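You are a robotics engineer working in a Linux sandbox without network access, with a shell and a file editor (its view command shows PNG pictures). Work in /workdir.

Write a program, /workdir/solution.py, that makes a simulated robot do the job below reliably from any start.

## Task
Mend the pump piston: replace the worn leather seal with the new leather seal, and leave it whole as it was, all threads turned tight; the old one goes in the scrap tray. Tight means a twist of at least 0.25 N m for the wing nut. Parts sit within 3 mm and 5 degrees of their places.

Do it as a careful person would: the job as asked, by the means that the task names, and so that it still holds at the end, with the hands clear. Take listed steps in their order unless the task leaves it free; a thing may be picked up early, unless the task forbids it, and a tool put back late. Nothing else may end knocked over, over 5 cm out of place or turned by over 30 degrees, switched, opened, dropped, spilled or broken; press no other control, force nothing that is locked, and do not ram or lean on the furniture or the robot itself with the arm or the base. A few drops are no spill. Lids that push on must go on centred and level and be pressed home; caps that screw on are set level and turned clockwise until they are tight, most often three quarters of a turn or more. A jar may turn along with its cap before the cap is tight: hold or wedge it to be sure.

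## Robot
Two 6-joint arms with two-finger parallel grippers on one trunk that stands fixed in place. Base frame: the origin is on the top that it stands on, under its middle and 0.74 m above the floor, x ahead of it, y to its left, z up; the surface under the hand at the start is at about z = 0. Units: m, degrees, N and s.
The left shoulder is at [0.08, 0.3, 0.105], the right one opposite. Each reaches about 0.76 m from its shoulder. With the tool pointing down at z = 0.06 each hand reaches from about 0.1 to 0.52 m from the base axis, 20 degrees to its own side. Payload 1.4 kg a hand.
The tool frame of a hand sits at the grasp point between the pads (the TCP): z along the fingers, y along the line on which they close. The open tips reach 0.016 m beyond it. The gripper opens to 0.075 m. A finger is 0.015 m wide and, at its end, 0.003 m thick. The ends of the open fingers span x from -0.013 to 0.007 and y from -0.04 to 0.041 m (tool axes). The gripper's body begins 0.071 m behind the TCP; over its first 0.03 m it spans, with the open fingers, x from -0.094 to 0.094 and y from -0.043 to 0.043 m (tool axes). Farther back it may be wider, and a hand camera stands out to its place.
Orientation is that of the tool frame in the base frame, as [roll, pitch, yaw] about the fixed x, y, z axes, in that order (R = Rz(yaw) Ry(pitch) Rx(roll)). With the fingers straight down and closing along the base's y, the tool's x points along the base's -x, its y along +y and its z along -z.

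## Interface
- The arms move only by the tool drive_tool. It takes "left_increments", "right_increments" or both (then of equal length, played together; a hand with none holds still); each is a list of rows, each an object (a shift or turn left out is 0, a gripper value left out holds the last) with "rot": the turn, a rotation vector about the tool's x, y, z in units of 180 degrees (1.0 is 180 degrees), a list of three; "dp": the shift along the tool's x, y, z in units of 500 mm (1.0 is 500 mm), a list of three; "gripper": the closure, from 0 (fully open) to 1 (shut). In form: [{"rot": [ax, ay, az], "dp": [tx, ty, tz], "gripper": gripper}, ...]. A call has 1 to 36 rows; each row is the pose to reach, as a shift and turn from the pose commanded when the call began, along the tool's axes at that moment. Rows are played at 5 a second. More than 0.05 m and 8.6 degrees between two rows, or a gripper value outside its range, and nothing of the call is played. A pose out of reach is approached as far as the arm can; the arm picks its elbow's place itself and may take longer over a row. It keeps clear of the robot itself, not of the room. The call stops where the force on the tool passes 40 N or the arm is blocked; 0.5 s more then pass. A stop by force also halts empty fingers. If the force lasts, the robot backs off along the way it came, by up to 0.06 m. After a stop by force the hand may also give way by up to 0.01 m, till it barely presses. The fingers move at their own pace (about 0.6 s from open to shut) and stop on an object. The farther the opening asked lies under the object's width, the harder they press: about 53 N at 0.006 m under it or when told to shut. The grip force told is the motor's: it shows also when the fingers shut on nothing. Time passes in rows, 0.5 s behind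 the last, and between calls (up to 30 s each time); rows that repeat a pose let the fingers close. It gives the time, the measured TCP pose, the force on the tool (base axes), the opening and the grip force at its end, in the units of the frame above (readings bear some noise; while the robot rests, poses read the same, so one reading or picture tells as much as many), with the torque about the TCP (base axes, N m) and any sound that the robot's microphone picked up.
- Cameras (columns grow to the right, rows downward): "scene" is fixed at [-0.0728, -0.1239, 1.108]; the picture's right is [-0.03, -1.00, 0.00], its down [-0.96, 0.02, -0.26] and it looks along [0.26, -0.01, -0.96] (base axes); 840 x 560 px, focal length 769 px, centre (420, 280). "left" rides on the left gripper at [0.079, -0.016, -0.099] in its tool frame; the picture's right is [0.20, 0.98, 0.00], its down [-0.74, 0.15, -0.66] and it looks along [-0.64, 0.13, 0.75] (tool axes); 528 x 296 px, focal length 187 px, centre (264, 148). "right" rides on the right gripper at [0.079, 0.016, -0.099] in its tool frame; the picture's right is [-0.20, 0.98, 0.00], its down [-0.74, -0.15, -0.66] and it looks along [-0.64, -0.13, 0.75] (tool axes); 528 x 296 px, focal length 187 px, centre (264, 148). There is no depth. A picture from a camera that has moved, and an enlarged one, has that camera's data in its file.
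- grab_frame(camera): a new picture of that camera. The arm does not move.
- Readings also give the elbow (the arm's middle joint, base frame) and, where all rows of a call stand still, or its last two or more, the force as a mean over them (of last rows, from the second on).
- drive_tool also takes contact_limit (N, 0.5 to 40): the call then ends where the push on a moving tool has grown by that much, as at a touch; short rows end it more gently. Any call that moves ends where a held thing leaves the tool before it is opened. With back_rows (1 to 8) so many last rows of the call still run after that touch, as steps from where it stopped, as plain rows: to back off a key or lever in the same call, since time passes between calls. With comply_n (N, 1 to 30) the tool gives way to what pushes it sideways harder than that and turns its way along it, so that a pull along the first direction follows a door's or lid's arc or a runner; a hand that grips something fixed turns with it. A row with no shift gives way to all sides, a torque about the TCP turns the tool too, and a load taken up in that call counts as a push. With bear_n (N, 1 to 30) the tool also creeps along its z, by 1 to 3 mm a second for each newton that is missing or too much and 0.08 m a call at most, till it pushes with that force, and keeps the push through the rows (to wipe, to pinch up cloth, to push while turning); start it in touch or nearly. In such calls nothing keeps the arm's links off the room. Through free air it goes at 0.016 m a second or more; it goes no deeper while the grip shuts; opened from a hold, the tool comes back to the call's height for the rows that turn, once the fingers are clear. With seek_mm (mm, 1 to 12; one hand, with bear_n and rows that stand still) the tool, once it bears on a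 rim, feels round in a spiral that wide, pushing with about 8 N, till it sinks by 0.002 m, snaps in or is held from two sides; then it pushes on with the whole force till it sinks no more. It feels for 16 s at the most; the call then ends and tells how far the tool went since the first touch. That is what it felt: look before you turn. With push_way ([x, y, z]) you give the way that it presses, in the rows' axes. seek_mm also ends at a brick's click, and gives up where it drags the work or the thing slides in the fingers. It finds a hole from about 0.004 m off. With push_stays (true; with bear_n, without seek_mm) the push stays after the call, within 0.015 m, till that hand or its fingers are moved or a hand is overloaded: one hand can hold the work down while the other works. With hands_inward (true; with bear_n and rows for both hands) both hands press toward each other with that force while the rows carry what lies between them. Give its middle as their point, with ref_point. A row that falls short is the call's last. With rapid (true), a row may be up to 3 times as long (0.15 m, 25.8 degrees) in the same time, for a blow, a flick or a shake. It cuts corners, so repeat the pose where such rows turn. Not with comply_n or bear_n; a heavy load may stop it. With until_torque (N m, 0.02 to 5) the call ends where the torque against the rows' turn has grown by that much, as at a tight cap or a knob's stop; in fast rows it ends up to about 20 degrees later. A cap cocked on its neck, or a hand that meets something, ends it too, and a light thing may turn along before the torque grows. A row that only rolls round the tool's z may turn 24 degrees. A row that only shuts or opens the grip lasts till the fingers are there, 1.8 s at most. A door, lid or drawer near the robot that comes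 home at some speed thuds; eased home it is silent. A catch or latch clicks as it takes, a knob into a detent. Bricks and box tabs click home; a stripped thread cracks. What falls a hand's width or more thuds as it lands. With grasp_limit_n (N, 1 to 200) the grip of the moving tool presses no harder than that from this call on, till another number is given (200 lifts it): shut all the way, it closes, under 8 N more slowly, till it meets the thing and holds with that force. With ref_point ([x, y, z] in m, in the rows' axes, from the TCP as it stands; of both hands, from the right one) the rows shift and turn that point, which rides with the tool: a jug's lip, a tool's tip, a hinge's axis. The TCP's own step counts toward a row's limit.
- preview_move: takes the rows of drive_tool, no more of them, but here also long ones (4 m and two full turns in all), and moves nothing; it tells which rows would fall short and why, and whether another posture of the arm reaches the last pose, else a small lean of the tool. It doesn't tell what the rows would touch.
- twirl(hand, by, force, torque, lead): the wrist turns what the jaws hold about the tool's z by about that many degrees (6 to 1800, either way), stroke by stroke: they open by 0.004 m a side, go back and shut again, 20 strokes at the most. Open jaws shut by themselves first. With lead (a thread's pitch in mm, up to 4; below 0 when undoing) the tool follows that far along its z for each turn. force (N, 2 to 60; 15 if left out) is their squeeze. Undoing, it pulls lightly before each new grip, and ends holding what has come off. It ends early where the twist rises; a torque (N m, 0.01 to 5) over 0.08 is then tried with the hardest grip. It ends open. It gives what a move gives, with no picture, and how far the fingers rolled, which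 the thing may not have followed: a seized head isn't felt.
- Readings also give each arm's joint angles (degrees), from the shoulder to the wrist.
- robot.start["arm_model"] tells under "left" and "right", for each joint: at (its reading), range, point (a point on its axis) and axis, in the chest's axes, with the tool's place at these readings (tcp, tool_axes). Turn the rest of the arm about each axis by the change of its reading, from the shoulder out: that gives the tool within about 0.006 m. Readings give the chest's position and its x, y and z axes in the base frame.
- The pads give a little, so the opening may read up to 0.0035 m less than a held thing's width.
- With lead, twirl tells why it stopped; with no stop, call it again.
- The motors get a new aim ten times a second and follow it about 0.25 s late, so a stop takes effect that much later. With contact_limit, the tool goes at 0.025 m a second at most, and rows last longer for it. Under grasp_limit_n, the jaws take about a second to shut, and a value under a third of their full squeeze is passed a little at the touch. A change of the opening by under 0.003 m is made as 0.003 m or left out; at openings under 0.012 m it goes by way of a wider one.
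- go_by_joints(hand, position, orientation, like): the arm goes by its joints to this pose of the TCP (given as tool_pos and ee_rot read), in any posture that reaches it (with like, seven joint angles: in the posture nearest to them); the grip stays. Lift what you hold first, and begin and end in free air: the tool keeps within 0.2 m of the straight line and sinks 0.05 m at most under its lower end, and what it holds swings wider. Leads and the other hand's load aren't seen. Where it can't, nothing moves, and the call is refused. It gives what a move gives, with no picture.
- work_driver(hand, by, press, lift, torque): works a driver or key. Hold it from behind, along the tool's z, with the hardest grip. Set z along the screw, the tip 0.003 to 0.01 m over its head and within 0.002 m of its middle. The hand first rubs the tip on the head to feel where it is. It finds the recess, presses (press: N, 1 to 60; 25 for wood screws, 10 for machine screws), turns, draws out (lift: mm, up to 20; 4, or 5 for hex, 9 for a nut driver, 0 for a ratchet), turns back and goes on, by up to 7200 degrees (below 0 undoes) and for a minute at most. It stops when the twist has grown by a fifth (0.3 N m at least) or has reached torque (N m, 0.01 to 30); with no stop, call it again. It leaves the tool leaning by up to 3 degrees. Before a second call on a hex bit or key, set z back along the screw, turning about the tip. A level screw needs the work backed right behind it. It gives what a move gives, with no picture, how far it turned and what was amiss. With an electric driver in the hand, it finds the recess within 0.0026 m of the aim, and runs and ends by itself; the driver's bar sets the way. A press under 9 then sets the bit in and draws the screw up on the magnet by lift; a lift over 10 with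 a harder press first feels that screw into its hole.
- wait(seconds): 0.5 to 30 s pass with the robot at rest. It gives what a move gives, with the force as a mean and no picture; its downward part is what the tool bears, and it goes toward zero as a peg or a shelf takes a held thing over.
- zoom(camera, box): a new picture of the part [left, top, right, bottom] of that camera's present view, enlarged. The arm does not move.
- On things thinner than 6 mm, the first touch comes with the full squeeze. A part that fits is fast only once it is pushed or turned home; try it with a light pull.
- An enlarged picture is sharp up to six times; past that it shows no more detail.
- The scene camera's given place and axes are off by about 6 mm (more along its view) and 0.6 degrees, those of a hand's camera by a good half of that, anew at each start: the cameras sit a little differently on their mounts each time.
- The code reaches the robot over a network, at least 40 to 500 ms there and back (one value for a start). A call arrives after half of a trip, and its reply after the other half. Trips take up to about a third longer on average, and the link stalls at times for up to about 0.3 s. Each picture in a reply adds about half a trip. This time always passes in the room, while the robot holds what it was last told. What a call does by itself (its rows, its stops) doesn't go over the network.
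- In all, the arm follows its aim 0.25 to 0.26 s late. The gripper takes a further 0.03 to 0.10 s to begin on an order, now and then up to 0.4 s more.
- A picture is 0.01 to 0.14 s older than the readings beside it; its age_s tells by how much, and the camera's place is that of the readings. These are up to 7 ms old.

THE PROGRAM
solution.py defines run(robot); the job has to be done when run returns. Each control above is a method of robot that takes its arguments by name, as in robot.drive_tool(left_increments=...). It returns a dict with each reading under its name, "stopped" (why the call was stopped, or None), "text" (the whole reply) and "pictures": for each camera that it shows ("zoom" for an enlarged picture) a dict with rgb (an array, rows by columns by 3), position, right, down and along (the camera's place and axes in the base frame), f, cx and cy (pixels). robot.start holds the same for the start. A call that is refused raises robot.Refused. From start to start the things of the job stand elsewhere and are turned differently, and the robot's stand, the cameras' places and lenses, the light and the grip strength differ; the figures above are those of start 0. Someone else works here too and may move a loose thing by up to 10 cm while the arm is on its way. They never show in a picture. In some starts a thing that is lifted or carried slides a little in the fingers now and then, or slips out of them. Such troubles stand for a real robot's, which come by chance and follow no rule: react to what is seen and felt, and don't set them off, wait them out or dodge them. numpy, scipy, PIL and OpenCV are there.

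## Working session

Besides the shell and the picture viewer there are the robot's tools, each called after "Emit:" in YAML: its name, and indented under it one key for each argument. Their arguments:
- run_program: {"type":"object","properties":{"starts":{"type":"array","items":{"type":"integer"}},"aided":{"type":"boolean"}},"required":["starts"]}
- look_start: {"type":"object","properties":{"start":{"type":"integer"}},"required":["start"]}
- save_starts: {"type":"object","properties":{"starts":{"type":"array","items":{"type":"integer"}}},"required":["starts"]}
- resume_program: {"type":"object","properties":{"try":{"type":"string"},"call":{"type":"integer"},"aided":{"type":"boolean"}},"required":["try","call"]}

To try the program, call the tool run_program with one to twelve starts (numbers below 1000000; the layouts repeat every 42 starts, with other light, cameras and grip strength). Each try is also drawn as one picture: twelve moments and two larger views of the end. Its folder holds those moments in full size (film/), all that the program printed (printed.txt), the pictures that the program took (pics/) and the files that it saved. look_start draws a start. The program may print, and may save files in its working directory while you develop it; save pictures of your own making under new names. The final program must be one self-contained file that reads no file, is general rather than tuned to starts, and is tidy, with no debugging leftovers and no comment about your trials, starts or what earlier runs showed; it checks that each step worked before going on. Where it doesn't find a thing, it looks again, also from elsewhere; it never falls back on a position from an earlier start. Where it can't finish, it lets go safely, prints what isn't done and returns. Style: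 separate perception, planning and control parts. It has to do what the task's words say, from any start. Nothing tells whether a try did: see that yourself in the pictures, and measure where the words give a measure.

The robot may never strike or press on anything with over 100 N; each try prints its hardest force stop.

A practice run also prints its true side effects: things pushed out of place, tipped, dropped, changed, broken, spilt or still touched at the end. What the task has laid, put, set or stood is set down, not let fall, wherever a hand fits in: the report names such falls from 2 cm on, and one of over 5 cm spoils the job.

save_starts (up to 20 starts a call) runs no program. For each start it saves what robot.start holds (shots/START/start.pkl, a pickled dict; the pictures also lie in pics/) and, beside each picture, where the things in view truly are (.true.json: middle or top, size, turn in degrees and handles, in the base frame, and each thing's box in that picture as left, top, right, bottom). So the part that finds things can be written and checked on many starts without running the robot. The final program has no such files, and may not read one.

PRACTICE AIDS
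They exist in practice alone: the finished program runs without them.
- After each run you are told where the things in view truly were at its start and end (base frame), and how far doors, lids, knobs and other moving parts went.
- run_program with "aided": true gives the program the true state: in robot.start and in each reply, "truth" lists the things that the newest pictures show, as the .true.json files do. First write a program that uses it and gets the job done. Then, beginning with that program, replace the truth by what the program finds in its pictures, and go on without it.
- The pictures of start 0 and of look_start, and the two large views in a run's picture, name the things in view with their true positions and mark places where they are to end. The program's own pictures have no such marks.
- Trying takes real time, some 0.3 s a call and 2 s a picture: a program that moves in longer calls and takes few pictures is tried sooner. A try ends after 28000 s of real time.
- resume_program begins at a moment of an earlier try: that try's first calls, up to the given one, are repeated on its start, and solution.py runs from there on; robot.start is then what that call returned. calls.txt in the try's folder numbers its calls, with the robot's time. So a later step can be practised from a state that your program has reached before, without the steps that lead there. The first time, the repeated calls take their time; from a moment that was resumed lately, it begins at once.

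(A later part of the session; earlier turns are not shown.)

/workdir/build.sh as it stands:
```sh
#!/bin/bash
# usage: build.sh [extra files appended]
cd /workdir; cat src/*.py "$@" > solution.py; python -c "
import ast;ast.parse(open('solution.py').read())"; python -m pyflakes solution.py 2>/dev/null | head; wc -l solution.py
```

Emit:
run_program:
  starts: [89,90,91,92,93,94,95,96,97,98,99,100]

```text
start 89: the program ran to its end; ended at 822 s after 445 calls; force stops 0; side effects: none; picture: runs/048_start89/film.png
truly, at the start (base frame, m): piston body middle [0.26, 0.02, 0.059], turned -90.0 degrees; new leather seal middle [0.308, 0.239, 0.009], turned -85.0 degrees; follower middle [0.26, 0.02, 0.089], turned -90.0 degrees; spacer middle [0.26, 0.02, 0.108], turned -90.0 degrees; wing nut middle [0.26, 0.02, 0.126], turned -90.0 degrees; worn leather seal middle [0.26, 0.02, 0.081], turned -90.0 degrees; scrap tray top [0.29, -0.25, 0.004], turned -90.0 degrees; scrap tray middle [0.29, -0.25, 0.015], turned -90.0 degrees; leaflet middle [0.54, 0.12, 0.133], turned -94.0 degrees; pump barrel middle [0.59, -0.48, 0.108], turned -90.0 degrees; tallow tin middle [0.63, 0.44, 0.023], turned -80.0 degrees; bench oiler middle [0.62, 0.56, 0.086], turned -60.0 degrees
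truly, at the end (base frame, m): piston body middle [0.26, 0.02, 0.059], turned -90.0 degrees; new leather seal middle [0.26, 0.02, 0.08], turned -126.0 degrees; follower middle [0.26, 0.02, 0.089], turned -90.0 degrees; spacer middle [0.26, 0.02, 0.108], turned -90.0 degrees; wing nut middle [0.26, 0.02, 0.126], turned -133.0 degrees; worn leather seal middle [0.286, -0.249, 0.013], turned -138.0 degrees; scrap tray top [0.29, -0.25, 0.004], turned -90.0 degrees; scrap tray middle [0.29, -0.25, 0.015], turned -90.0 degrees
Done: the new seal is fitted, the wing nut is tight and the worn seal lies in the tray.

start 90: the program ran to its end; ended at 721 s after 389 calls; force stops 0; side effects: none; picture: runs/048_start90/film.png
truly, at the start (base frame, m): piston body middle [0.31, 0.07, 0.059], turned -90.0 degrees; new leather seal middle [0.395, 0.245, 0.009], turned 42.0 degrees; follower middle [0.31, 0.07, 0.089], turned -90.0 degrees; spacer middle [0.31, 0.07, 0.108], turned -90.0 degrees; wing nut middle [0.31, 0.07, 0.126], turned -90.0 degrees; worn leather seal middle [0.31, 0.07, 0.081], turned -90.0 degrees; scrap tray top [0.34, -0.2, 0.004], turned -90.0 degrees; scrap tray middle [0.34, -0.2, 0.015], turned -90.0 degrees; pump barrel middle [0.64, -0.43, 0.108], turned -90.0 degrees; leaflet middle [0.626, 0.04, 0.133], turned -92.0 degrees; tallow tin middle [0.68, 0.49, 0.023], turned -80.0 degrees; bench oiler middle [0.67, 0.61, 0.086], turned -60.0 degrees
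truly, at the end (base frame, m): piston body middle [0.31, 0.07, 0.059], turned -90.0 degrees; new leather seal middle [0.31, 0.07, 0.08], turned 7.0 degrees; follower middle [0.31, 0.07, 0.089], turned -89.0 degrees; spacer middle [0.31, 0.07, 0.108], turned -91.0 degrees; wing nut middle [0.31, 0.07, 0.126], turned -121.0 degrees; worn leather seal middle [0.335, -0.199, 0.013], turned -126.0 degrees; scrap tray top [0.34, -0.2, 0.004], turned -90.0 degrees; scrap tray middle [0.34, -0.2, 0.015], turned -90.0 degrees
Done: the new seal is fitted, the wing nut is tight and the worn seal lies in the tray.

start 91: the program ran to its end; ended at 783 s after 444 calls; force stops 0; side effects: none; picture: runs/048_start91/film.png
truly, at the start (base frame, m): piston body middle [0.31, -0.03, 0.059], turned -90.0 degrees; new leather seal middle [0.344, 0.214, 0.009], turned 175.0 degrees; follower middle [0.31, -0.03, 0.089], turned -90.0 degrees; spacer middle [0.31, -0.03, 0.108], turned -90.0 degrees; wing nut middle [0.31, -0.03, 0.126], turned -90.0 degrees; worn leather seal middle [0.31, -0.03, 0.081], turned -90.0 degrees; scrap tray top [0.34, -0.3, 0.004], turned -90.0 degrees; scrap tray middle [0.34, -0.3, 0.015], turned -90.0 degrees; leaflet middle [0.601, -0.1, 0.133], turned -104.0 degrees; tallow tin middle [0.68, 0.39, 0.023], turned -80.0 degrees; pump barrel middle [0.64, -0.53, 0.108], turned -90.0 degrees; bench oiler middle [0.67, 0.51, 0.086], turned -60.0 degrees
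truly, at the end (base frame, m): piston body middle [0.31, -0.03, 0.059], turned -90.0 degrees; new leather seal middle [0.31, -0.03, 0.08], turned 139.0 degrees; follower middle [0.31, -0.03, 0.089], turned -89.0 degrees; spacer middle [0.309, -0.03, 0.108], turned -89.0 degrees; wing nut middle [0.31, -0.03, 0.126], turned -27.0 degrees; worn leather seal middle [0.341, -0.298, 0.013], turned -139.0 degrees; scrap tray top [0.34, -0.3, 0.004], turned -90.0 degrees; scrap tray middle [0.34, -0.3, 0.015], turned -90.0 degrees
Done: the new seal is fitted, the wing nut is tight and the worn seal lies in the tray.

start 92: the program ran to its end; ended at 833 s after 592 calls; force stops 0; side effects: none; picture: runs/048_start92/film.png
truly, at the start (base frame, m): piston body middle [0.31, -0.18, 0.059], turned -90.0 degrees; new leather seal middle [0.489, 0.059, 0.009], turned 88.0 degrees; follower middle [0.31, -0.18, 0.089], turned -90.0 degrees; spacer middle [0.31, -0.18, 0.108], turned -90.0 degrees; wing nut middle [0.31, -0.18, 0.126], turned -90.0 degrees; worn leather seal middle [0.31, -0.18, 0.081], turned -90.0 degrees; scrap tray top [0.34, -0.45, 0.004], turned -90.0 degrees; leaflet middle [0.606, -0.292, 0.133], turned -94.0 degrees; scrap tray middle [0.34, -0.45, 0.015], turned -90.0 degrees; bench oiler middle [0.67, 0.36, 0.086], turned -60.0 degrees; tallow tin middle [0.68, 0.24, 0.023], turned -80.0 degrees
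truly, at the end (base frame, m): piston body middle [0.31, -0.18, 0.059], turned -90.0 degrees; new leather seal middle [0.31, -0.181, 0.08], turned 2.0 degrees; follower middle [0.31, -0.18, 0.089], turned -90.0 degrees; spacer middle [0.31, -0.18, 0.108], turned -89.0 degrees; wing nut middle [0.31, -0.18, 0.126], turned -49.0 degrees; worn leather seal middle [0.34, -0.449, 0.013], turned -116.0 degrees; scrap tray top [0.34, -0.45, 0.004], turned -90.0 degrees; scrap tray middle [0.34, -0.45, 0.015], turned -90.0 degrees
Setback: the new seal does not go onto the rod
Done: the new seal is fitted, the wing nut is tight and the worn seal lies in the tray.

start 93: the program ran to its end; ended at 842 s after 514 calls; force stops 0; side effects: none; picture: runs/048_start93/film.png
truly, at the start (base frame, m): piston body middle [0.31, -0.03, 0.059], turned -90.0 degrees; new leather seal middle [0.218, 0.174, 0.009], turned 177.0 degrees; follower middle [0.31, -0.03, 0.089], turned -90.0 degrees; spacer middle [0.31, -0.03, 0.108], turned -90.0 degrees; wing nut middle [0.31, -0.03, 0.126], turned -90.0 degrees; worn leather seal middle [0.31, -0.03, 0.081], turned -90.0 degrees; scrap tray top [0.34, -0.3, 0.004], turned -90.0 degrees; scrap tray middle [0.34, -0.3, 0.015], turned -90.0 degrees; leaflet middle [0.513, 0.069, 0.133], turned -99.0 degrees; tallow tin middle [0.68, 0.39, 0.023], turned -80.0 degrees; pump barrel middle [0.64, -0.53, 0.108], turned -90.0 degrees; bench oiler middle [0.67, 0.51, 0.086], turned -60.0 degrees
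truly, at the end (base frame, m): piston body middle [0.31, -0.03, 0.059], turned -90.0 degrees; new leather seal middle [0.31, -0.03, 0.08], turned 153.0 degrees; follower middle [0.31, -0.03, 0.089], turned -90.0 degrees; spacer middle [0.31, -0.03, 0.108], turned -61.0 degrees; wing nut middle [0.31, -0.03, 0.126], turned -31.0 degrees; worn leather seal middle [0.331, -0.297, 0.013], turned -135.0 degrees; scrap tray top [0.34, -0.3, 0.004], turned -90.0 degrees; scrap tray middle [0.34, -0.3, 0.015], turned -90.0 degrees
Done: the new seal is fitted, the wing nut is tight and the worn seal lies in the tray.

start 94: the program ran to its end; ended at 923 s after 617 calls; force stops 0; side effects: none; picture: runs/048_start94/film.png
truly, at the start (base frame, m): piston body middle [0.31, 0.07, 0.059], turned -90.0 degrees; new leather seal middle [0.335, 0.187, 0.009], turned 5.0 degrees; follower middle [0.31, 0.07, 0.089], turned -90.0 degrees; spacer middle [0.31, 0.07, 0.108], turned -90.0 degrees; wing nut middle [0.31, 0.07, 0.126], turned -90.0 degrees; worn leather seal middle [0.31, 0.07, 0.081], turned -90.0 degrees; scrap tray top [0.34, -0.2, 0.004], turned -90.0 degrees; scrap tray middle [0.34, -0.2, 0.015], turned -90.0 degrees; pump barrel middle [0.64, -0.43, 0.108], turned -90.0 degrees; leaflet middle [0.591, 0.039, 0.133], turned -109.0 degrees; tallow tin middle [0.68, 0.49, 0.023], turned -80.0 degrees; bench oiler middle [0.67, 0.61, 0.086], turned -60.0 degrees
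truly, at the end (base frame, m): piston body middle [0.31, 0.07, 0.059], turned -90.0 degrees; new leather seal middle [0.31, 0.07, 0.08], turned 61.0 degrees; follower middle [0.31, 0.07, 0.089], turned -88.0 degrees; spacer middle [0.31, 0.071, 0.108], turned -90.0 degrees; wing nut middle [0.31, 0.07, 0.126], turned -118.0 degrees; worn leather seal middle [0.335, -0.205, 0.013], turned -125.0 degrees; scrap tray top [0.342, -0.205, 0.004], turned -90.0 degrees; scrap tray middle [0.342, -0.205, 0.015], turned -90.0 degrees
Setback: the fingers missed the wing nut
Done: the new seal is fitted, the wing nut is tight and the worn seal lies in the tray.

start 95: the program ran to its end; ended at 816 s after 444 calls; force stops 0; side effects: none; picture: runs/048_start95/film.png
truly, at the start (base frame, m): piston body middle [0.31, 0.07, 0.059], turned -90.0 degrees; new leather seal middle [0.246, 0.214, 0.009], turned 119.0 degrees; follower middle [0.31, 0.07, 0.089], turned -90.0 degrees; spacer middle [0.31, 0.07, 0.108], turned -90.0 degrees; wing nut middle [0.31, 0.07, 0.126], turned -90.0 degrees; worn leather seal middle [0.31, 0.07, 0.081], turned -90.0 degrees; scrap tray top [0.34, -0.2, 0.004], turned -90.0 degrees; scrap tray middle [0.34, -0.2, 0.015], turned -90.0 degrees; pump barrel middle [0.64, -0.43, 0.108], turned -90.0 degrees; leaflet middle [0.623, 0.095, 0.133], turned -86.0 degrees; bench oiler middle [0.67, 0.61, 0.086], turned -60.0 degrees
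truly, at the end (base frame, m): piston body middle [0.31, 0.07, 0.059], turned -90.0 degrees; new leather seal middle [0.31, 0.07, 0.08], turned 100.0 degrees; follower middle [0.31, 0.07, 0.089], turned -89.0 degrees; spacer middle [0.309, 0.071, 0.108], turned -84.0 degrees; wing nut middle [0.31, 0.07, 0.126], turned -115.0 degrees; worn leather seal middle [0.336, -0.2, 0.013], turned -123.0 degrees; scrap tray top [0.34, -0.2, 0.004], turned -90.0 degrees; scrap tray middle [0.34, -0.2, 0.015], turned -90.0 degrees
Setback: the worn seal left the fingers
Done: the new seal is fitted, the wing nut is tight and the worn seal lies in the tray.

start 96: the program ran to its end; ended at 806 s after 401 calls; force stops 0; side effects: none; picture: runs/048_start96/film.png
truly, at the start (base frame, m): piston body middle [0.26, -0.18, 0.059], turned -90.0 degrees; new leather seal middle [0.363, -0.198, 0.009], turned -52.0 degrees; follower middle [0.26, -0.18, 0.089], turned -90.0 degrees; spacer middle [0.26, -0.18, 0.108], turned -90.0 degrees; wing nut middle [0.26, -0.18, 0.126], turned -90.0 degrees; worn leather seal middle [0.26, -0.18, 0.081], turned -90.0 degrees; scrap tray top [0.29, -0.45, 0.004], turned -90.0 degrees; leaflet middle [0.573, -0.21, 0.133], turned -100.0 degrees; scrap tray middle [0.29, -0.45, 0.015], turned -90.0 degrees; bench oiler middle [0.62, 0.36, 0.086], turned -60.0 degrees; tallow tin middle [0.63, 0.24, 0.023], turned -80.0 degrees; pump barrel middle [0.59, -0.68, 0.108], turned -90.0 degrees
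truly, at the end (base frame, m): piston body middle [0.26, -0.18, 0.059], turned -90.0 degrees; new leather seal middle [0.26, -0.18, 0.08], turned -57.0 degrees; follower middle [0.26, -0.18, 0.089], turned -90.0 degrees; spacer middle [0.26, -0.18, 0.108], turned -106.0 degrees; wing nut middle [0.26, -0.18, 0.126], turned -51.0 degrees; worn leather seal middle [0.29, -0.45, 0.013], turned -118.0 degrees; scrap tray top [0.29, -0.45, 0.004], turned -90.0 degrees; scrap tray middle [0.29, -0.45, 0.015], turned -90.0 degrees
Done: the new seal is fitted, the wing nut is tight and the worn seal lies in the tray.

start 97: the program ran to its end; ended at 692 s after 338 calls; force stops 0; side effects: none; picture: runs/048_start97/film.png
truly, at the start (base frame, m): piston body middle [0.26, -0.28, 0.059], turned -90.0 degrees; new leather seal middle [0.38, -0.148, 0.009], turned -71.0 degrees; follower middle [0.26, -0.28, 0.089], turned -90.0 degrees; spacer middle [0.26, -0.28, 0.108], turned -90.0 degrees; wing nut middle [0.26, -0.28, 0.126], turned -90.0 degrees; worn leather seal middle [0.26, -0.28, 0.081], turned -90.0 degrees; scrap tray top [0.29, -0.55, 0.004], turned -90.0 degrees; leaflet middle [0.591, -0.354, 0.133], turned -87.0 degrees; bench oiler middle [0.62, 0.26, 0.086], turned -60.0 degrees; tallow tin middle [0.63, 0.14, 0.023], turned -80.0 degrees; scrap tray middle [0.29, -0.55, 0.015], turned -90.0 degrees
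truly, at the end (base frame, m): piston body middle [0.26, -0.28, 0.059], turned -90.0 degrees; new leather seal middle [0.26, -0.28, 0.08], turned -91.0 degrees; follower middle [0.26, -0.28, 0.089], turned -91.0 degrees; spacer middle [0.26, -0.28, 0.108], turned -105.0 degrees; wing nut middle [0.26, -0.28, 0.126], turned -73.0 degrees; worn leather seal middle [0.291, -0.548, 0.013], turned -98.0 degrees; scrap tray top [0.29, -0.55, 0.004], turned -90.0 degrees; scrap tray middle [0.29, -0.55, 0.015], turned -90.0 degrees; breakfast tray middle [0.235, 0.745, 0.013], turned -90.0 degrees
Done: the new seal is fitted, the wing nut is tight and the worn seal lies in the tray.

start 98: the program ran to its end; ended at 857 s after 517 calls; force stops 0; side effects: none; picture: runs/048_start98/film.png
truly, at the start (base frame, m): piston body middle [0.31, -0.18, 0.059], turned -90.0 degrees; new leather seal middle [0.201, -0.184, 0.009], turned 132.0 degrees; follower middle [0.31, -0.18, 0.089], turned -90.0 degrees; spacer middle [0.31, -0.18, 0.108], turned -90.0 degrees; wing nut middle [0.31, -0.18, 0.126], turned -90.0 degrees; worn leather seal middle [0.31, -0.18, 0.081], turned -90.0 degrees; scrap tray top [0.34, -0.45, 0.004], turned -90.0 degrees; scrap tray middle [0.34, -0.45, 0.015], turned -90.0 degrees; leaflet middle [0.639, -0.125, 0.133], turned -94.0 degrees; bench oiler middle [0.67, 0.36, 0.086], turned -60.0 degrees; tallow tin middle [0.68, 0.24, 0.023], turned -80.0 degrees
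truly, at the end (base frame, m): piston body middle [0.31, -0.18, 0.059], turned -90.0 degrees; new leather seal middle [0.31, -0.18, 0.08], turned -31.0 degrees; follower middle [0.31, -0.18, 0.089], turned -90.0 degrees; spacer middle [0.31, -0.18, 0.108], turned -89.0 degrees; wing nut middle [0.31, -0.18, 0.126], turned -53.0 degrees; worn leather seal middle [0.34, -0.45, 0.013], turned -112.0 degrees; scrap tray top [0.34, -0.45, 0.004], turned -90.0 degrees; scrap tray middle [0.34, -0.45, 0.015], turned -90.0 degrees; breakfast tray middle [0.285, 0.845, 0.013], turned -90.0 degrees
Done: the new seal is fitted, the wing nut is tight and the worn seal lies in the tray.

start 99: the program ran to its end; ended at 860 s after 587 calls; force stops 0; side effects: none; picture: runs/048_start99/film.png
truly, at the start (base frame, m): piston body middle [0.31, 0.07, 0.059], turned -90.0 degrees; new leather seal middle [0.209, 0.163, 0.009], turned -3.0 degrees; follower middle [0.31, 0.07, 0.089], turned -90.0 degrees; spacer middle [0.31, 0.07, 0.108], turned -90.0 degrees; wing nut middle [0.31, 0.07, 0.126], turned -90.0 degrees; worn leather seal middle [0.31, 0.07, 0.081], turned -90.0 degrees; scrap tray top [0.34, -0.2, 0.004], turned -90.0 degrees; scrap tray middle [0.34, -0.2, 0.015], turned -90.0 degrees; pump barrel middle [0.64, -0.43, 0.108], turned -90.0 degrees; leaflet middle [0.57, 0.055, 0.133], turned -84.0 degrees; tallow tin middle [0.68, 0.49, 0.023], turned -80.0 degrees; bench oiler middle [0.67, 0.61, 0.086], turned -60.0 degrees
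truly, at the end (base frame, m): piston body middle [0.31, 0.07, 0.059], turned -90.0 degrees; new leather seal middle [0.31, 0.07, 0.08], turned -4.0 degrees; follower middle [0.31, 0.07, 0.089], turned -87.0 degrees; spacer middle [0.31, 0.07, 0.108], turned -90.0 degrees; wing nut middle [0.31, 0.07, 0.126], turned -118.0 degrees; worn leather seal middle [0.332, -0.201, 0.013], turned -140.0 degrees; scrap tray top [0.34, -0.2, 0.004], turned -90.0 degrees; scrap tray middle [0.34, -0.2, 0.015], turned -90.0 degrees
Done: the new seal is fitted, the wing nut is tight and the worn seal lies in the tray.

start 100: the program ran to its end; ended at 680 s after 408 calls; force stops 0; side effects: none; picture: runs/048_start100/film.png
truly, at the start (base frame, m): piston body middle [0.31, 0.07, 0.059], turned -90.0 degrees; new leather seal middle [0.172, 0.183, 0.009], turned -115.0 degrees; follower middle [0.31, 0.07, 0.089], turned -90.0 degrees; spacer middle [0.31, 0.07, 0.108], turned -90.0 degrees; wing nut middle [0.31, 0.07, 0.126], turned -90.0 degrees; worn leather seal middle [0.31, 0.07, 0.081], turned -90.0 degrees; scrap tray top [0.34, -0.2, 0.004], turned -90.0 degrees; scrap tray middle [0.34, -0.2, 0.015], turned -90.0 degrees; leaflet middle [0.649, 0.2, 0.133], turned -91.0 degrees; pump barrel middle [0.64, -0.43, 0.108], turned -90.0 degrees; tallow tin middle [0.68, 0.49, 0.023], turned -80.0 degrees; bench oiler middle [0.67, 0.61, 0.086], turned -60.0 degrees
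truly, at the end (base frame, m): piston body middle [0.31, 0.07, 0.059], turned -90.0 degrees; new leather seal middle [0.31, 0.07, 0.08], turned -139.0 degrees; follower middle [0.31, 0.07, 0.089], turned -88.0 degrees; spacer middle [0.31, 0.07, 0.108], turned -89.0 degrees; wing nut middle [0.31, 0.07, 0.126], turned -118.0 degrees; worn leather seal middle [0.333, -0.201, 0.013], turned -141.0 degrees; scrap tray top [0.34, -0.2, 0.004], turned -90.0 degrees; scrap tray middle [0.34, -0.2, 0.015], turned -90.0 degrees
Setback: a pose is out of the right arm's reach
Done: the new seal is fitted, the wing nut is tight and the worn seal lies in the tray.
```

View /workdir/runs/048_start92/film.png

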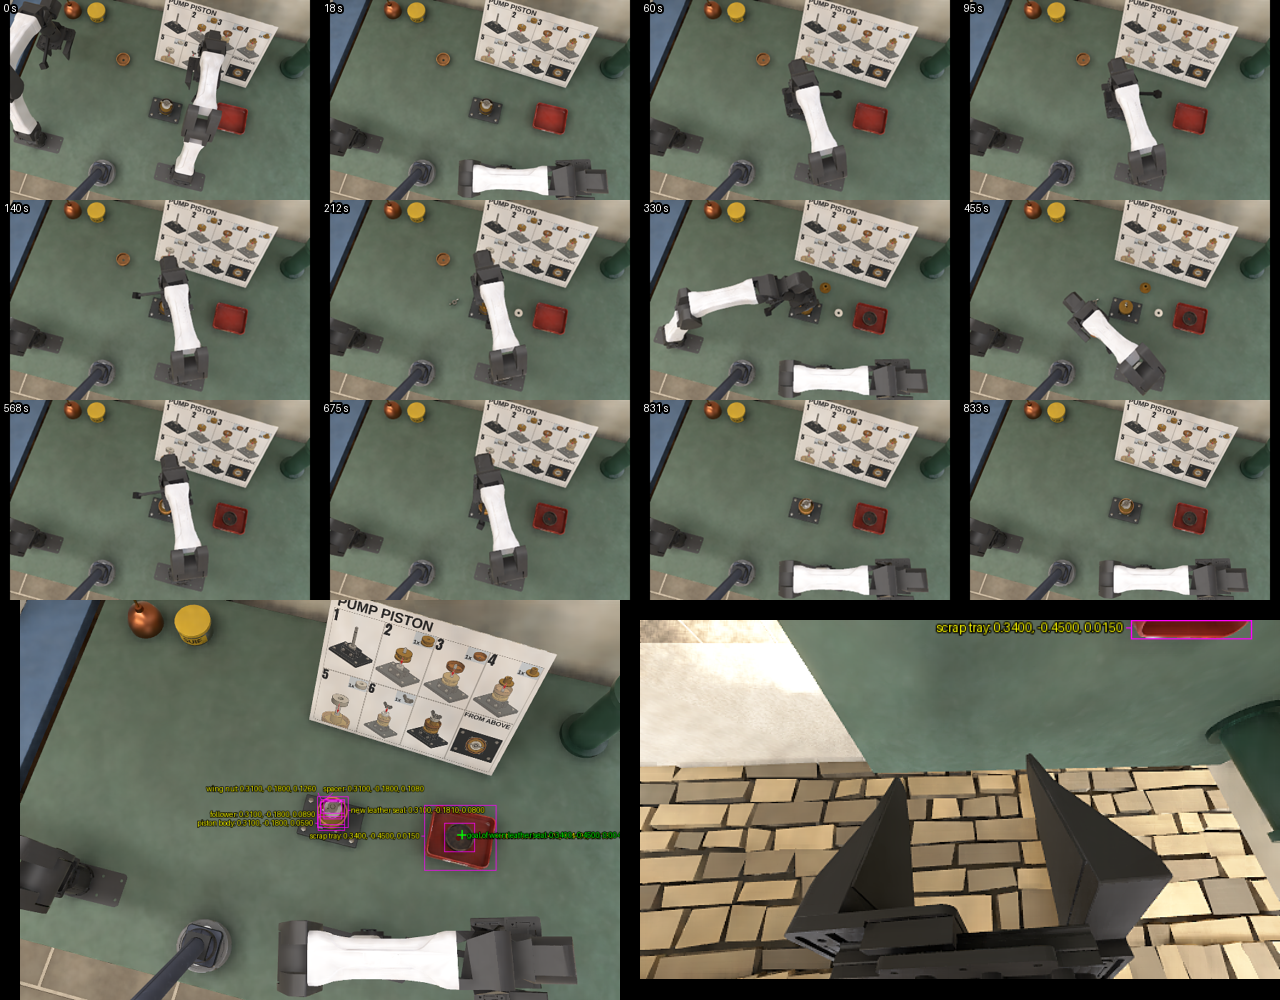

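```bash
cd /workdir; cp solution.py dev/solution_048.py; cp -r src dev/src_048; ls runs/048_start92 | head; sed -n 1,8p runs/048_start92/calls.txt | cut -c1-300; cat dev/pm.py; ls runs/048_start92/pics | wc -l; cat runs/048_start92/printed.txt
```

```text
calls.txt
film
film.png
pics
printed.txt
solution.py
1 0.1 s grab_frame
2 1.1 s zoom
3 1.9 s grab_frame
4 2.4 s zoom
5 2.8 s grab_frame
6 3.6 s zoom
7 4.9 s go_by_joints
8 11.1 s drive_tool
import sys,cv2,glob,numpy as np
ims=[]
for a in sys.argv[1:]:
    r,ns=a.split(':')
    for n in ns.split(','):
        f=glob.glob(f'/workdir/runs/{r}/pics/{int(n):03d}_*.png')[0]; im=cv2.imread(f)
        k=min(320/im.shape[1],240/im.shape[0]); im=cv2.resize(im,None,fx=k,fy=k,interpolation=cv2.INTER_AREA)
        im=np.pad(im,((0,240-im.shape[0]),(0,320-im.shape[1]),(0,0))); cv2.putText(im,r[-2:]+' '+n,(5,20),0,0.6,(0,255,255),2); ims.append(im)
while len(ims)%4: ims.append(ims[0]*0)
cv2.imwrite('/workdir/view/a.png',np.vstack([np.hstack(ims[i:i+4]) for i in range(0,len(ims),4)]))
274
Setback: the new seal does not go onto the rod
Done: the new seal is fitted, the wing nut is tight and the worn seal lies in the tray.
```

```bash
cd /workdir && cat dev/replay.py | head -40; awk '$2>290 && $2<450' runs/048_start92/calls.txt | awk '{printf "%s:%s:%s ", $1,$2,substr($4,1,2)}'; ls runs/048_start92/pics | sed -n 75,200p | tr '\n' ' '
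```

```text
from lib import *
import json
def pic(run,n):
    f=glob.glob(f'/workdir/runs/{run}/pics/{n:03d}_*.png')[0]
    d=json.load(open(f[:-4]+'.json')); d['rgb']=cv2.imread(f)[...,::-1].copy(); return d
def setup(run,k,side):
    job=state(run,k); hand=job.hands[side]; a0=state(run,0).hands[side].arm
    return job,hand,a0.mount
def put(hand,mount0,d):
    arm=hand.arm; read=View(d).pose@inverse(mount0)
    arm.readings=dict(arm.readings); s=arm.side
    arm.readings[s+'_tool_pos']=read[:3,3]; arm.readings[s+'_ee_rot']=Rotation.from_matrix(read[:3,:3]).as_euler('xyz',degrees=True)
    return View(d,arm.pose@arm.mount)
if __name__=='__main__':
    job,hand,m0=setup('045_start75',235,1); arm=hand.arm; b=job.bench
    del b.poses[NUT]
    ims=[]
    for seq in ([382,384,394,403,405,407,410,419,421,423,426,430,432,435,441,443,447],[462,464,475,478,480,483,490,492,495,499,501,504,512,514,518]):
      arm.part,arm.grip=NUT,NUT_GRIP; arm.readings=dict(arm.readings,right_finger_gap=0.048)
      for n in seq:
        v=put(hand,m0,pic('044_start75',n))
        foot=None
        if v.focal<400:
            fit=sight_piston(v,b.piston_shape(),b.poses[PISTON],arm.cover(),False); foot=(fit.pose@frame(None,UP*ROD_TOP))[:3,3]-UP*ROD_TOP
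        f=sight_held(v,NUT,arm.load_pose,arm.pose,Group([(fingers_shape(arm.gap),arm.pose)]))
        if f.support>LEAST_SUPPORT: arm.grip=Grip(arm.grip.hold,inverse(arm.pose)@f.pose)
        print(n,'f%.0f'%v.focal,'sup %.2f'%f.support,'grip',(arm.grip.pose[:3,3]*1e3).round(1),'tilt %.1f'%(angle_between(arm.load_pose[:3,2],UP)/DEG), 'tool z %.1f'%(arm.pose[2,3]*1e3), '' if foot is None else 'psup %.2f off %s'%(fit.support,((arm.load_pose[:3,3]-foot-UP*ROD_TOP)*1e3).round(1)))
        if n in (382,403,405,407,419,421,423,432,443,447,480,492):
            k=int(round(1600/v.focal)); im=drawshape(v,NUT.shape,f.pose,k=k)
            if foot is not None: im=drawshape(v,b.piston_shape(),fit.pose,arm.cover(),col=(255,255,0),im=im,k=k)
            c=cv2.resize(crop(v,im,f.pose[:3,3],int(k*v.focal*0.27),k),(320,320))[...,::-1].copy(); cv2.putText(c,str(n),(5,20),0,0.6,(0,255,255),2); ims.append(np.clip(c*1.5,0,255).astype(np.uint8))
    cv2.imwrite('/workdir/view/a.png',np.vstack([np.hstack(ims[i:i+4]) for i in range(0,len(ims),4)]))
172:292.1:dr 173:293.1:dr 174:294.1:dr 175:295.5:dr 176:296.8:dr 177:298.2:dr 178:299.8:dr 179:301.6:dr 180:301.6:zo 181:304.5:dr 182:304.6:zo 183:306.1:dr 184:307.1:dr 185:308.2:dr 186:309.2:dr 187:310.1:dr 188:311.1:dr 189:312.1:dr 190:313.1:dr 191:313.1:zo 192:314.2:dr 193:314.3:zo 194:315.8:dr 195:315.9:zo 196:317.4:dr 197:317.4:zo 198:318.4:go 199:319.7:dr 200:319.8:zo 201:321.3:dr 202:322.3:dr 203:323.3:dr 204:324.2:dr 205:325.3:dr 206:326.3:dr 207:327.2:dr 208:328.2:dr 209:328.3:zo 210:329.5:dr 211:329.6:zo 212:331.1:dr 213:331.1:zo 214:332.7:dr 215:332.7:zo 216:333.6:go 217:335.0:dr 218:335.1:zo 219:336.6:dr 220:337.6:dr 221:338.5:dr 222:339.5:dr 223:340.5:dr 224:341.4:dr 225:342.4:dr 226:343.4:dr 227:344.4:dr 228:344.4:zo 229:345.5:dr 230:346.5:dr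 231:347.6:dr 232:348.6:dr 233:349.6:dr 234:350.6:dr 235:351.6:dr 236:352.5:dr 237:352.6:zo 238:354.1:dr 239:354.2:zo 240:355.7:dr 241:355.8:zo 242:356.7:go 243:357.8:dr 244:357.9:zo 245:359.4:dr 246:360.4:dr 247:361.4:dr 248:362.4:dr 249:363.3:dr 250:364.3:dr 251:365.3:dr 252:366.2:dr 253:367.2:dr 254:367.3:zo 255:368.8:dr 256:368.9:zo 257:370.4:dr 258:370.5:zo 259:371.4:go 260:372.8:dr 261:372.9:zo 262:374.4:dr 263:375.5:dr 264:376.4:dr 265:377.4:dr 266:378.4:dr 267:379.3:dr 268:380.3:dr 269:381.3:dr 270:382.4:dr 271:382.4:zo 272:383.8:dr 273:384.7:dr 274:385.7:dr 275:386.7:dr 276:386.7:zo 277:387.9:dr 278:388.8:dr 279:389.8:dr 280:390.8:dr 281:391.7:dr 282:392.7:dr 283:393.7:dr 284:394.7:dr 285:394.7:zo 286:395.9:dr 287:396.8:dr 288:397.8:dr 289:398.8:dr 290:399.7:dr 291:400.7:dr 292:401.7:dr 293:401.8:zo 294:403.3:dr 295:403.3:zo 296:404.8:dr 297:404.9:zo 298:405.8:go 299:407.2:dr 300:407.3:zo 301:408.8:dr 302:409.8:dr 303:410.8:dr 304:411.8:dr 305:412.8:dr 306:413.7:dr 307:414.8:dr 308:415.8:dr 309:416.8:dr 310:416.8:zo 311:417.9:dr 312:418.9:dr 313:419.9:dr 314:419.9:zo 315:421.1:dr 316:422.0:dr 317:423.0:dr 318:423.1:zo 319:424.6:dr 320:424.7:zo 321:426.2:dr 322:426.3:zo 323:427.2:go 324:428.6:dr 325:429.4:go 326:429.4:zo 327:433.5:dr 328:433.6:zo 329:436.0:dr 330:437.0:dr 331:439.0:dr 332:439.1:zo 333:447.1:dr 334:448.2:go 135_zoom.json 135_zoom.png 141_zoom.json 141_zoom.png 144_zoom.json 144_zoom.png 148_zoom.json 148_zoom.png 151_zoom.json 151_zoom.png 156_zoom.json 156_zoom.png 158_zoom.json 158_zoom.png 163_zoom.json 163_zoom.png 165_zoom.json 165_zoom.png 172_zoom.json 172_zoom.png 174_right.json 174_right.png 175_zoom.json 175_zoom.png 177_zoom.json 177_zoom.png 182_zoom.json 182_zoom.png 186_left.json 186_left.png 189_left.json 189_left.png 191_left.json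 191_left.png 193_left.json 193_left.png 195_zoom.json 195_zoom.png 198_zoom.json 198_zoom.png 200_zoom.json 200_zoom.png 202_zoom.json 202_zoom.png 212_zoom.json 212_zoom.png 214_zoom.json 214_zoom.png 224_zoom.json 224_zoom.png 226_zoom.json 226_zoom.png 228_zoom.json 228_zoom.png 230_zoom.json 230_zoom.png 233_zoom.json 233_zoom.png 242_zoom.json 242_zoom.png 244_zoom.json 244_zoom.png 247_zoom.json 247_zoom.png 249_zoom.json 249_zoom.png 252_zoom.json 252_zoom.png 262_zoom.json 262_zoom.png 272_zoom.json 272_zoom.png 274_zoom.json 274_zoom.png 276_zoom.json 276_zoom.png 279_zoom.json 279_zoom.png 290_zoom.json 290_zoom.png 292_zoom.json 292_zoom.png 294_zoom.json 294_zoom.png 297_zoom.json 297_zoom.png 307_zoom.json 307_zoom.png 313_zoom.json 313_zoom.png 322_zoom.json 322_zoom.png 330_zoom.json 330_zoom.png 332_zoom.json 332_zoom.png 334_zoom.json 334_zoom.png 338_zoom.json 338_zoom.png 348_zoom.json 348_zoom.png 352_zoom.json 352_zoom.png 356_zoom.json 356_zoom.png 358_zoom.json 358_zoom.png 360_zoom.json 360_zoom.png 365_zoom.json 365_zoom.png 367_zoom.json 367_zoom.png 371_zoom.json 371_zoom.png 376_zoom.json 376_zoom.png 384_zoom.json 384_zoom.png 386_zoom.json 386_zoom.png 390_zoom.json 390_zoom.png 392_zoom.json 392_zoom.png 
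```

```bash
cd /workdir && python dev/pm.py 048_start92:212,214,224,226,228,230,249,252,290,294,352,356,358,360,365,367
```

```text
(no output)
```

View /workdir/view/a.png

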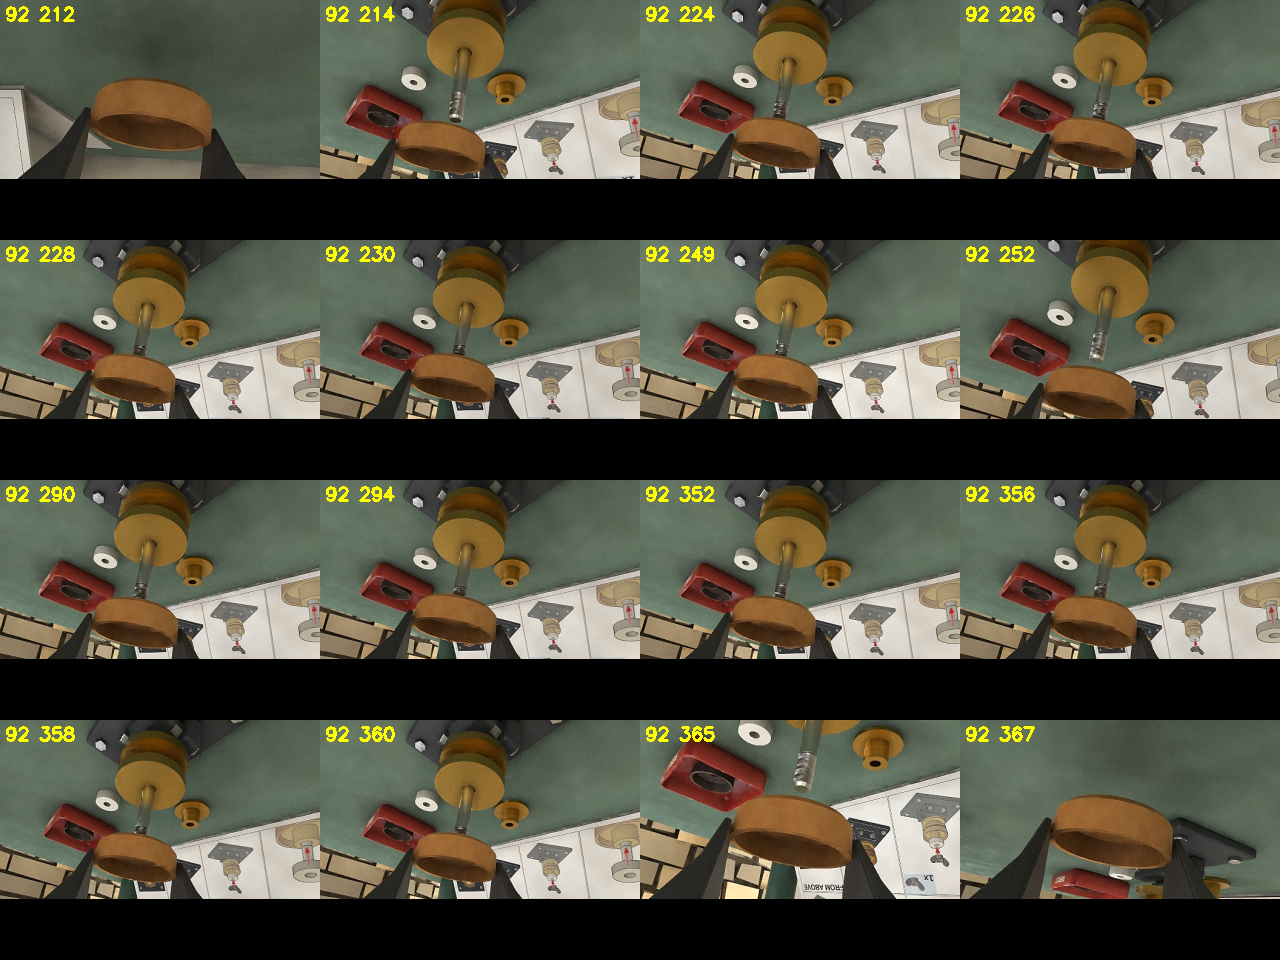

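```bash
cd /workdir && ./build.sh dev/harness.py; cat dev/lg.sh
```

```text
2477 solution.py
#!/bin/bash
# lg.sh run from-pattern [n] [width] : compact log
sed -n "/$2/,\$p" /workdir/runs/$1/log.txt | grep -v "match stack\|trim True\|sup 0\.[0-4]\|seen 0\.[0-3]\| stow$\|set_gap\| glide " | sed 's/ q \[[^]]*\]//; s/  */ /g; s/\[ /[/g; s/ \]/]/g; s/\. / /g; s/\.\]/]/g' | cut -c1-${4:-150} | head -${3:-100}
```

Emit:
run_program:
  starts: [92,94,100]
  aided: true

```text
start 92: the program ran to its end; ended at 730 s after 482 calls; force stops 0; side effects: none; picture: runs/049_start92/film.png
truly, at the start (base frame, m): piston body middle [0.31, -0.18, 0.059], turned -90.0 degrees; new leather seal middle [0.489, 0.059, 0.009], turned 88.0 degrees; follower middle [0.31, -0.18, 0.089], turned -90.0 degrees; spacer middle [0.31, -0.18, 0.108], turned -90.0 degrees; wing nut middle [0.31, -0.18, 0.126], turned -90.0 degrees; worn leather seal middle [0.31, -0.18, 0.081], turned -90.0 degrees; scrap tray top [0.34, -0.45, 0.004], turned -90.0 degrees; leaflet middle [0.606, -0.292, 0.133], turned -94.0 degrees; scrap tray middle [0.34, -0.45, 0.015], turned -90.0 degrees; bench oiler middle [0.67, 0.36, 0.086], turned -60.0 degrees; tallow tin middle [0.68, 0.24, 0.023], turned -80.0 degrees
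truly, at the end (base frame, m): piston body middle [0.31, -0.18, 0.059], turned -90.0 degrees; new leather seal middle [0.31, -0.18, 0.08], turned 13.0 degrees; follower middle [0.31, -0.18, 0.089], turned -90.0 degrees; spacer middle [0.31, -0.18, 0.108], turned -88.0 degrees; wing nut middle [0.31, -0.18, 0.126], turned -51.0 degrees; worn leather seal middle [0.34, -0.448, 0.013], turned -115.0 degrees; scrap tray top [0.34, -0.45, 0.004], turned -90.0 degrees; scrap tray middle [0.34, -0.45, 0.015], turned -90.0 degrees
Setback: a pose is out of the left arm's reach
Done: the new seal is fitted, the wing nut is tight and the worn seal lies in the tray.

start 94: the program ran to its end; ended at 670 s after 380 calls; force stops 0; side effects: none; picture: runs/049_start94/film.png
truly, at the start (base frame, m): piston body middle [0.31, 0.07, 0.059], turned -90.0 degrees; new leather seal middle [0.335, 0.187, 0.009], turned 5.0 degrees; follower middle [0.31, 0.07, 0.089], turned -90.0 degrees; spacer middle [0.31, 0.07, 0.108], turned -90.0 degrees; wing nut middle [0.31, 0.07, 0.126], turned -90.0 degrees; worn leather seal middle [0.31, 0.07, 0.081], turned -90.0 degrees; scrap tray top [0.34, -0.2, 0.004], turned -90.0 degrees; scrap tray middle [0.34, -0.2, 0.015], turned -90.0 degrees; pump barrel middle [0.64, -0.43, 0.108], turned -90.0 degrees; leaflet middle [0.591, 0.039, 0.133], turned -109.0 degrees; tallow tin middle [0.68, 0.49, 0.023], turned -80.0 degrees; bench oiler middle [0.67, 0.61, 0.086], turned -60.0 degrees
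truly, at the end (base frame, m): piston body middle [0.31, 0.07, 0.059], turned -90.0 degrees; new leather seal middle [0.31, 0.07, 0.08], turned 61.0 degrees; follower middle [0.31, 0.07, 0.089], turned -88.0 degrees; spacer middle [0.31, 0.07, 0.108], turned -89.0 degrees; wing nut middle [0.31, 0.07, 0.126], turned -119.0 degrees; worn leather seal middle [0.335, -0.2, 0.013], turned -125.0 degrees; scrap tray middle [0.34, -0.2, 0.015], turned -90.0 degrees
Done: the new seal is fitted, the wing nut is tight and the worn seal lies in the tray.

start 100: the program ran to its end; ended at 810 s after 523 calls; force stops 0; side effects: none; picture: runs/049_start100/film.png
truly, at the start (base frame, m): piston body middle [0.31, 0.07, 0.059], turned -90.0 degrees; new leather seal middle [0.172, 0.183, 0.009], turned -115.0 degrees; follower middle [0.31, 0.07, 0.089], turned -90.0 degrees; spacer middle [0.31, 0.07, 0.108], turned -90.0 degrees; wing nut middle [0.31, 0.07, 0.126], turned -90.0 degrees; worn leather seal middle [0.31, 0.07, 0.081], turned -90.0 degrees; scrap tray top [0.34, -0.2, 0.004], turned -90.0 degrees; scrap tray middle [0.34, -0.2, 0.015], turned -90.0 degrees; leaflet middle [0.649, 0.2, 0.133], turned -91.0 degrees; pump barrel middle [0.64, -0.43, 0.108], turned -90.0 degrees; tallow tin middle [0.68, 0.49, 0.023], turned -80.0 degrees; bench oiler middle [0.67, 0.61, 0.086], turned -60.0 degrees
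truly, at the end (base frame, m): piston body middle [0.31, 0.07, 0.059], turned -90.0 degrees; new leather seal middle [0.31, 0.07, 0.08], turned 157.0 degrees; follower middle [0.31, 0.07, 0.089], turned -88.0 degrees; spacer middle [0.31, 0.07, 0.108], turned -89.0 degrees; wing nut middle [0.31, 0.07, 0.126], turned -119.0 degrees; worn leather seal middle [0.34, -0.2, 0.013], turned -141.0 degrees; scrap tray top [0.34, -0.2, 0.004], turned -90.0 degrees; scrap tray middle [0.34, -0.2, 0.015], turned -90.0 degrees
Done: the new seal is fitted, the wing nut is tight and the worn seal lies in the tray.
```

```bash
cd /workdir && cp dev/solution_048.py solution.py; grep -n "SETBACK\|put_on_rod\|line_up" runs/049_start92/log.txt | cut -c1-150; dev/lg.sh 049_start92 put_on_rod 90 170
```

```text
309:301.7 #179   put_on_rod
312:304.8 #180       line_up -1.097 0.000
356:333.3 #213       line_up -1.097 0.001
382:345.4 #227       line_up -1.097 0.002
415:366.4 #250       line_up -1.097 -0.001
428:369.0 #254       SETBACK in line_up a pose is out of the left arm's reach
467:405.1 #274   put_on_rod
470:408.2 #275       line_up 0.460 0.000
515:436.0 #299   put_on_rod
518:438.6 #300       line_up 0.460 0.000
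563:463.4 #322   put_on_rod
566:466.3 #323       line_up 0.460 0.000
620:493.8 #347       line_up 0.984 0.000
301.7 #179 put_on_rod
301.7 #179 start_on_rod -1.097 0.005
304.8 #180 line_up -1.097 0.000
304.8 #181 match seal pic 181 sup 0.81 seen 1.00 at [301.7 -178.8 134] d [-0 0.1 0 0 0.1 -0]
304.8 #181 see_held True grip [9.2 0.1 21.6] tilt 1.7 at [301.7 -178.8 134]
304.8 #181 is_on_rod [307.1 -177.9 1.3]
304.8 #181 -> False
314.1 #190 trim False err [-0.7 0.3 -1.4]
314.1 #191 match seal pic 191 sup 0.80 seen 1.00 at [306.4 -177.5 130.1] d [0.1 -0 0.3 0.1 -0.3 -0]
314.1 #191 see_held True grip [9 0.2 21.4] tilt 0.5 at [306.4 -177.5 130.1]
314.1 #191 is_on_rod [305.7 -178.1 0.9]
314.1 #191 -> False
322.4 #199 trim False err [0.5 -0.6 -0.1]
322.4 #200 match seal pic 200 sup 0.81 seen 1.00 at [306.1 -178.5 130.9] d [-0 0 0 -0.2 -0 -0]
322.4 #200 see_held True grip [8.9 0.2 21.4] tilt 1.3 at [306.1 -178.5 130.9]
322.4 #200 is_on_rod [304 -179.3 0.7]
322.4 #200 -> False
326.5 #205 match seal pic 205 sup 0.79 seen 1.00 at [304.1 -179.3 130.6] d [0 -0 -0 0 -0.1 0]
326.5 #205 see_held True grip [8.9 0.2 21.4] tilt 1.6 at [304.1 -179.3 130.6]
326.5 #205 is_on_rod [305.9 -178.5 0.7]
326.5 #205 -> False
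327.7 #207 match seal pic 207 sup 0.83 seen 1.00 at [305.8 -178.1 130.4] d [-0.1 0.2 0 -0 0.1 -0]
327.7 #207 see_held True grip [9 0.2 21.3] tilt 1.3 at [305.8 -178.1 130.4]
327.7 #207 -> [306.5 -178.1 0.6]
329.3 #209 match seal pic 209 sup 0.88 seen 1.00 at [305.3 -178.1 127.1] d [-0 -0.1 -0 -0 -0 0]
329.3 #209 see_held True grip [9 0.2 21.4] tilt 1.0 at [305.3 -178.1 127.1]
329.3 #209 is_on_rod [306 -178.1 0.3]
329.3 #209 -> False
330.9 #211 match seal pic 211 sup 0.81 seen 1.00 at [305.4 -178 125] d [-0 0.1 0 0 0 -0]
330.9 #211 see_held True grip [9.1 0.2 21.3] tilt 0.8 at [305.4 -178 125]
330.9 #211 is_on_rod [306.1 -178.2 0.1]
330.9 #211 -> False
331.9 #212 lift 0.129
333.3 #213 line_up -1.097 0.001
333.3 #214 match seal pic 214 sup 0.79 seen 0.84 at [305.4 -178.2 146.5] d [0 -0.1 -0.1 0 0.1 0]
333.3 #214 see_held True grip [9 0.2 21.4] tilt 1.5 at [305.4 -178.2 146.5]
333.3 #214 is_on_rod [306.2 -178.5 0.1]
333.3 #214 -> False
339.8 #221 match seal pic 221 sup 0.81 seen 1.00 at [306.9 -178.7 130] d [0 0.1 0 0.5 0.2 0]
339.8 #221 see_held True grip [9.1 0.2 21.3] tilt 0.7 at [306.9 -178.7 130]
339.8 #221 -> [306.1 -177.6 0.9]
341.4 #223 match seal pic 223 sup 0.78 seen 1.00 at [305.8 -179.8 128.6] d [0 -0 -0 -0 0.1 0]
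341.4 #223 see_held True grip [9 0.2 21.3] tilt 0.8 at [305.8 -179.8 128.6]
341.4 #223 is_on_rod [305 -178.6 0.2]
341.4 #223 -> False
343.0 #225 match seal pic 225 sup 0.80 seen 1.00 at [305.8 -179.7 126.9] d [-0.1 0.2 0 0.1 -0 0]
343.0 #225 see_held True grip [9.2 0.2 21.2] tilt 1.1 at [305.8 -179.7 126.9]
343.0 #225 is_on_rod [305 -178.7 0.4]
343.0 #225 -> False
344.1 #226 lift 0.129
345.4 #227 line_up -1.097 0.002
345.4 #228 match seal pic 228 sup 0.80 seen 0.85 at [306.2 -179.3 147] d [-0.1 0.1 -0 0.1 0.2 -0]
345.4 #228 see_held True grip [9.3 0.1 21.1] tilt 0.6 at [306.2 -179.3 147]
345.4 #228 is_on_rod [305.7 -178.4 0.1]
345.4 #228 -> False
355.0 #237 trim False err [2.1 -3.8 5]
355.0 #238 match seal pic 238 sup 0.77 seen 1.00 at [309.3 -184.6 135.1] d [0.7 -1.2 -0 -3.4 -1.5 -0]
355.0 #238 see_held True grip [8.2 0.2 22] tilt 5.5 at [309.3 -184.6 135.1]
355.0 #238 is_on_rod [304 -178.9 0.7]
355.0 #238 -> False
360.7 #244 match seal pic 244 sup 0.84 seen 1.00 at [304.7 -180.1 130.6] d [-0.2 0.2 0.1 0.1 0 0]
360.7 #244 see_held True grip [8.4 0.1 21.8] tilt 0.3 at [304.7 -180.1 130.6]
360.7 #244 -> [304.4 -178.9 0.8]
362.3 #246 match seal pic 246 sup 0.80 seen 1.00 at [304.6 -180.3 127.1] d [-0 0 0 0.3 0.1 0]
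362.3 #246 see_held True grip [8.4 0.1 21.7] tilt 0.9 at [304.6 -180.3 127.1]
362.3 #246 is_on_rod [304.3 -179.1 0.6]
362.3 #246 -> False
363.9 #248 match seal pic 248 sup 0.80 seen 1.00 at [304.5 -180.6 126.6] d [0 0 -0 0.3 0.2 -0]
363.9 #248 see_held True grip [8.4 0.1 21.8] tilt 1.2 at [304.5 -180.6 126.6]
363.9 #248 is_on_rod [304.2 -179.4 0.4]
363.9 #248 -> False
365.0 #249 lift 0.129
366.4 #250 line_up -1.097 -0.001
366.4 #251 match seal pic 251 sup 0.82 seen 1.00 at [305.7 -180.4 143.8] d [0 0.1 0 0 -0.1 0]
366.4 #251 see_held True grip [8.5 0.1 21.7] tilt 0.7 at [305.7 -180.4 143.8]
366.4 #251 is_on_rod [305 -178.5 0.4]
366.4 #251 -> False
369.0 #254 match seal pic 254 sup 0.83 seen 1.00 at [304.7 -178.5 130.8] d [0.3 -0.9 -0 -3.2 -1.2 -0]
369.0 #254 see_held True grip [7.6 -0 22.2] tilt 3.7 at [304.7 -178.5 130.8]
369.0 #254 is_on_rod [305.6 -178.5 0.8]
369.0 #254 -> False
369.0 #254 SETBACK in line_up a pose is out of the left arm's reach
369.0 #254 retreat
370.0 #255 clear_rod
370.0 #255 park left
370.0 #255 clear_rod
370.0 #256 match seal pic 256 sup 0.77 seen 1.00 at [304.8 -178.5 130.9] d [0 -0 0 -0 -0.1 0]
370.0 #256 see_held True grip [7.6 0 22.3] tilt 3.7 at [304.8 -178.5 130.9]
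370.0 #256 set_down St[185 -79 0]
374.6 #258 match seal pic 258 sup 0.79 seen 1.00 at [187.7 -80.4 36.9] d [0.1 -0.1 -0 -0 -0.1 0]
```

```bash
cd /workdir && grep -n "SETBACK\|put_on_rod\|line_up\|start_on_rod" runs/049_start100/log.txt runs/049_start94/log.txt | cut -c1-150
```

```text
runs/049_start100/log.txt:315:344.6 #203   put_on_rod
runs/049_start100/log.txt:316:344.6 #203     start_on_rod -2.289 0.005
runs/049_start100/log.txt:318:348.7 #204       line_up -2.289 0.000
runs/049_start100/log.txt:371:385.4 #233   put_on_rod
runs/049_start100/log.txt:372:385.4 #233     start_on_rod -0.718 0.005
runs/049_start100/log.txt:374:388.1 #234       line_up -0.718 0.000
runs/049_start100/log.txt:425:423.0 #265   put_on_rod
runs/049_start100/log.txt:426:423.0 #265     start_on_rod -0.718 0.005
runs/049_start100/log.txt:428:425.9 #266       line_up -0.718 0.000
runs/049_start100/log.txt:480:454.4 #292     start_on_rod -0.194 0.004
runs/049_start100/log.txt:482:458.3 #293       line_up -0.194 0.000
runs/049_start94/log.txt:322:336.3 #185   put_on_rod
runs/049_start94/log.txt:323:336.3 #185     start_on_rod -0.721 0.005
runs/049_start94/log.txt:325:340.4 #186       line_up -0.721 0.000
runs/049_start94/log.txt:370:366.9 #206   put_on_rod
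runs/049_start94/log.txt:371:366.9 #206     start_on_rod -0.721 0.005
runs/049_start94/log.txt:373:370.0 #207       line_up -0.721 0.000
runs/049_start94/log.txt:427:414.6 #244   put_on_rod
runs/049_start94/log.txt:428:414.6 #244     start_on_rod -0.721 0.005
runs/049_start94/log.txt:430:417.7 #245       line_up -0.721 0.000
runs/049_start94/log.txt:484:446.7 #269     start_on_rod -0.197 0.004
runs/049_start94/log.txt:486:450.8 #270       line_up -0.197 0.000
```

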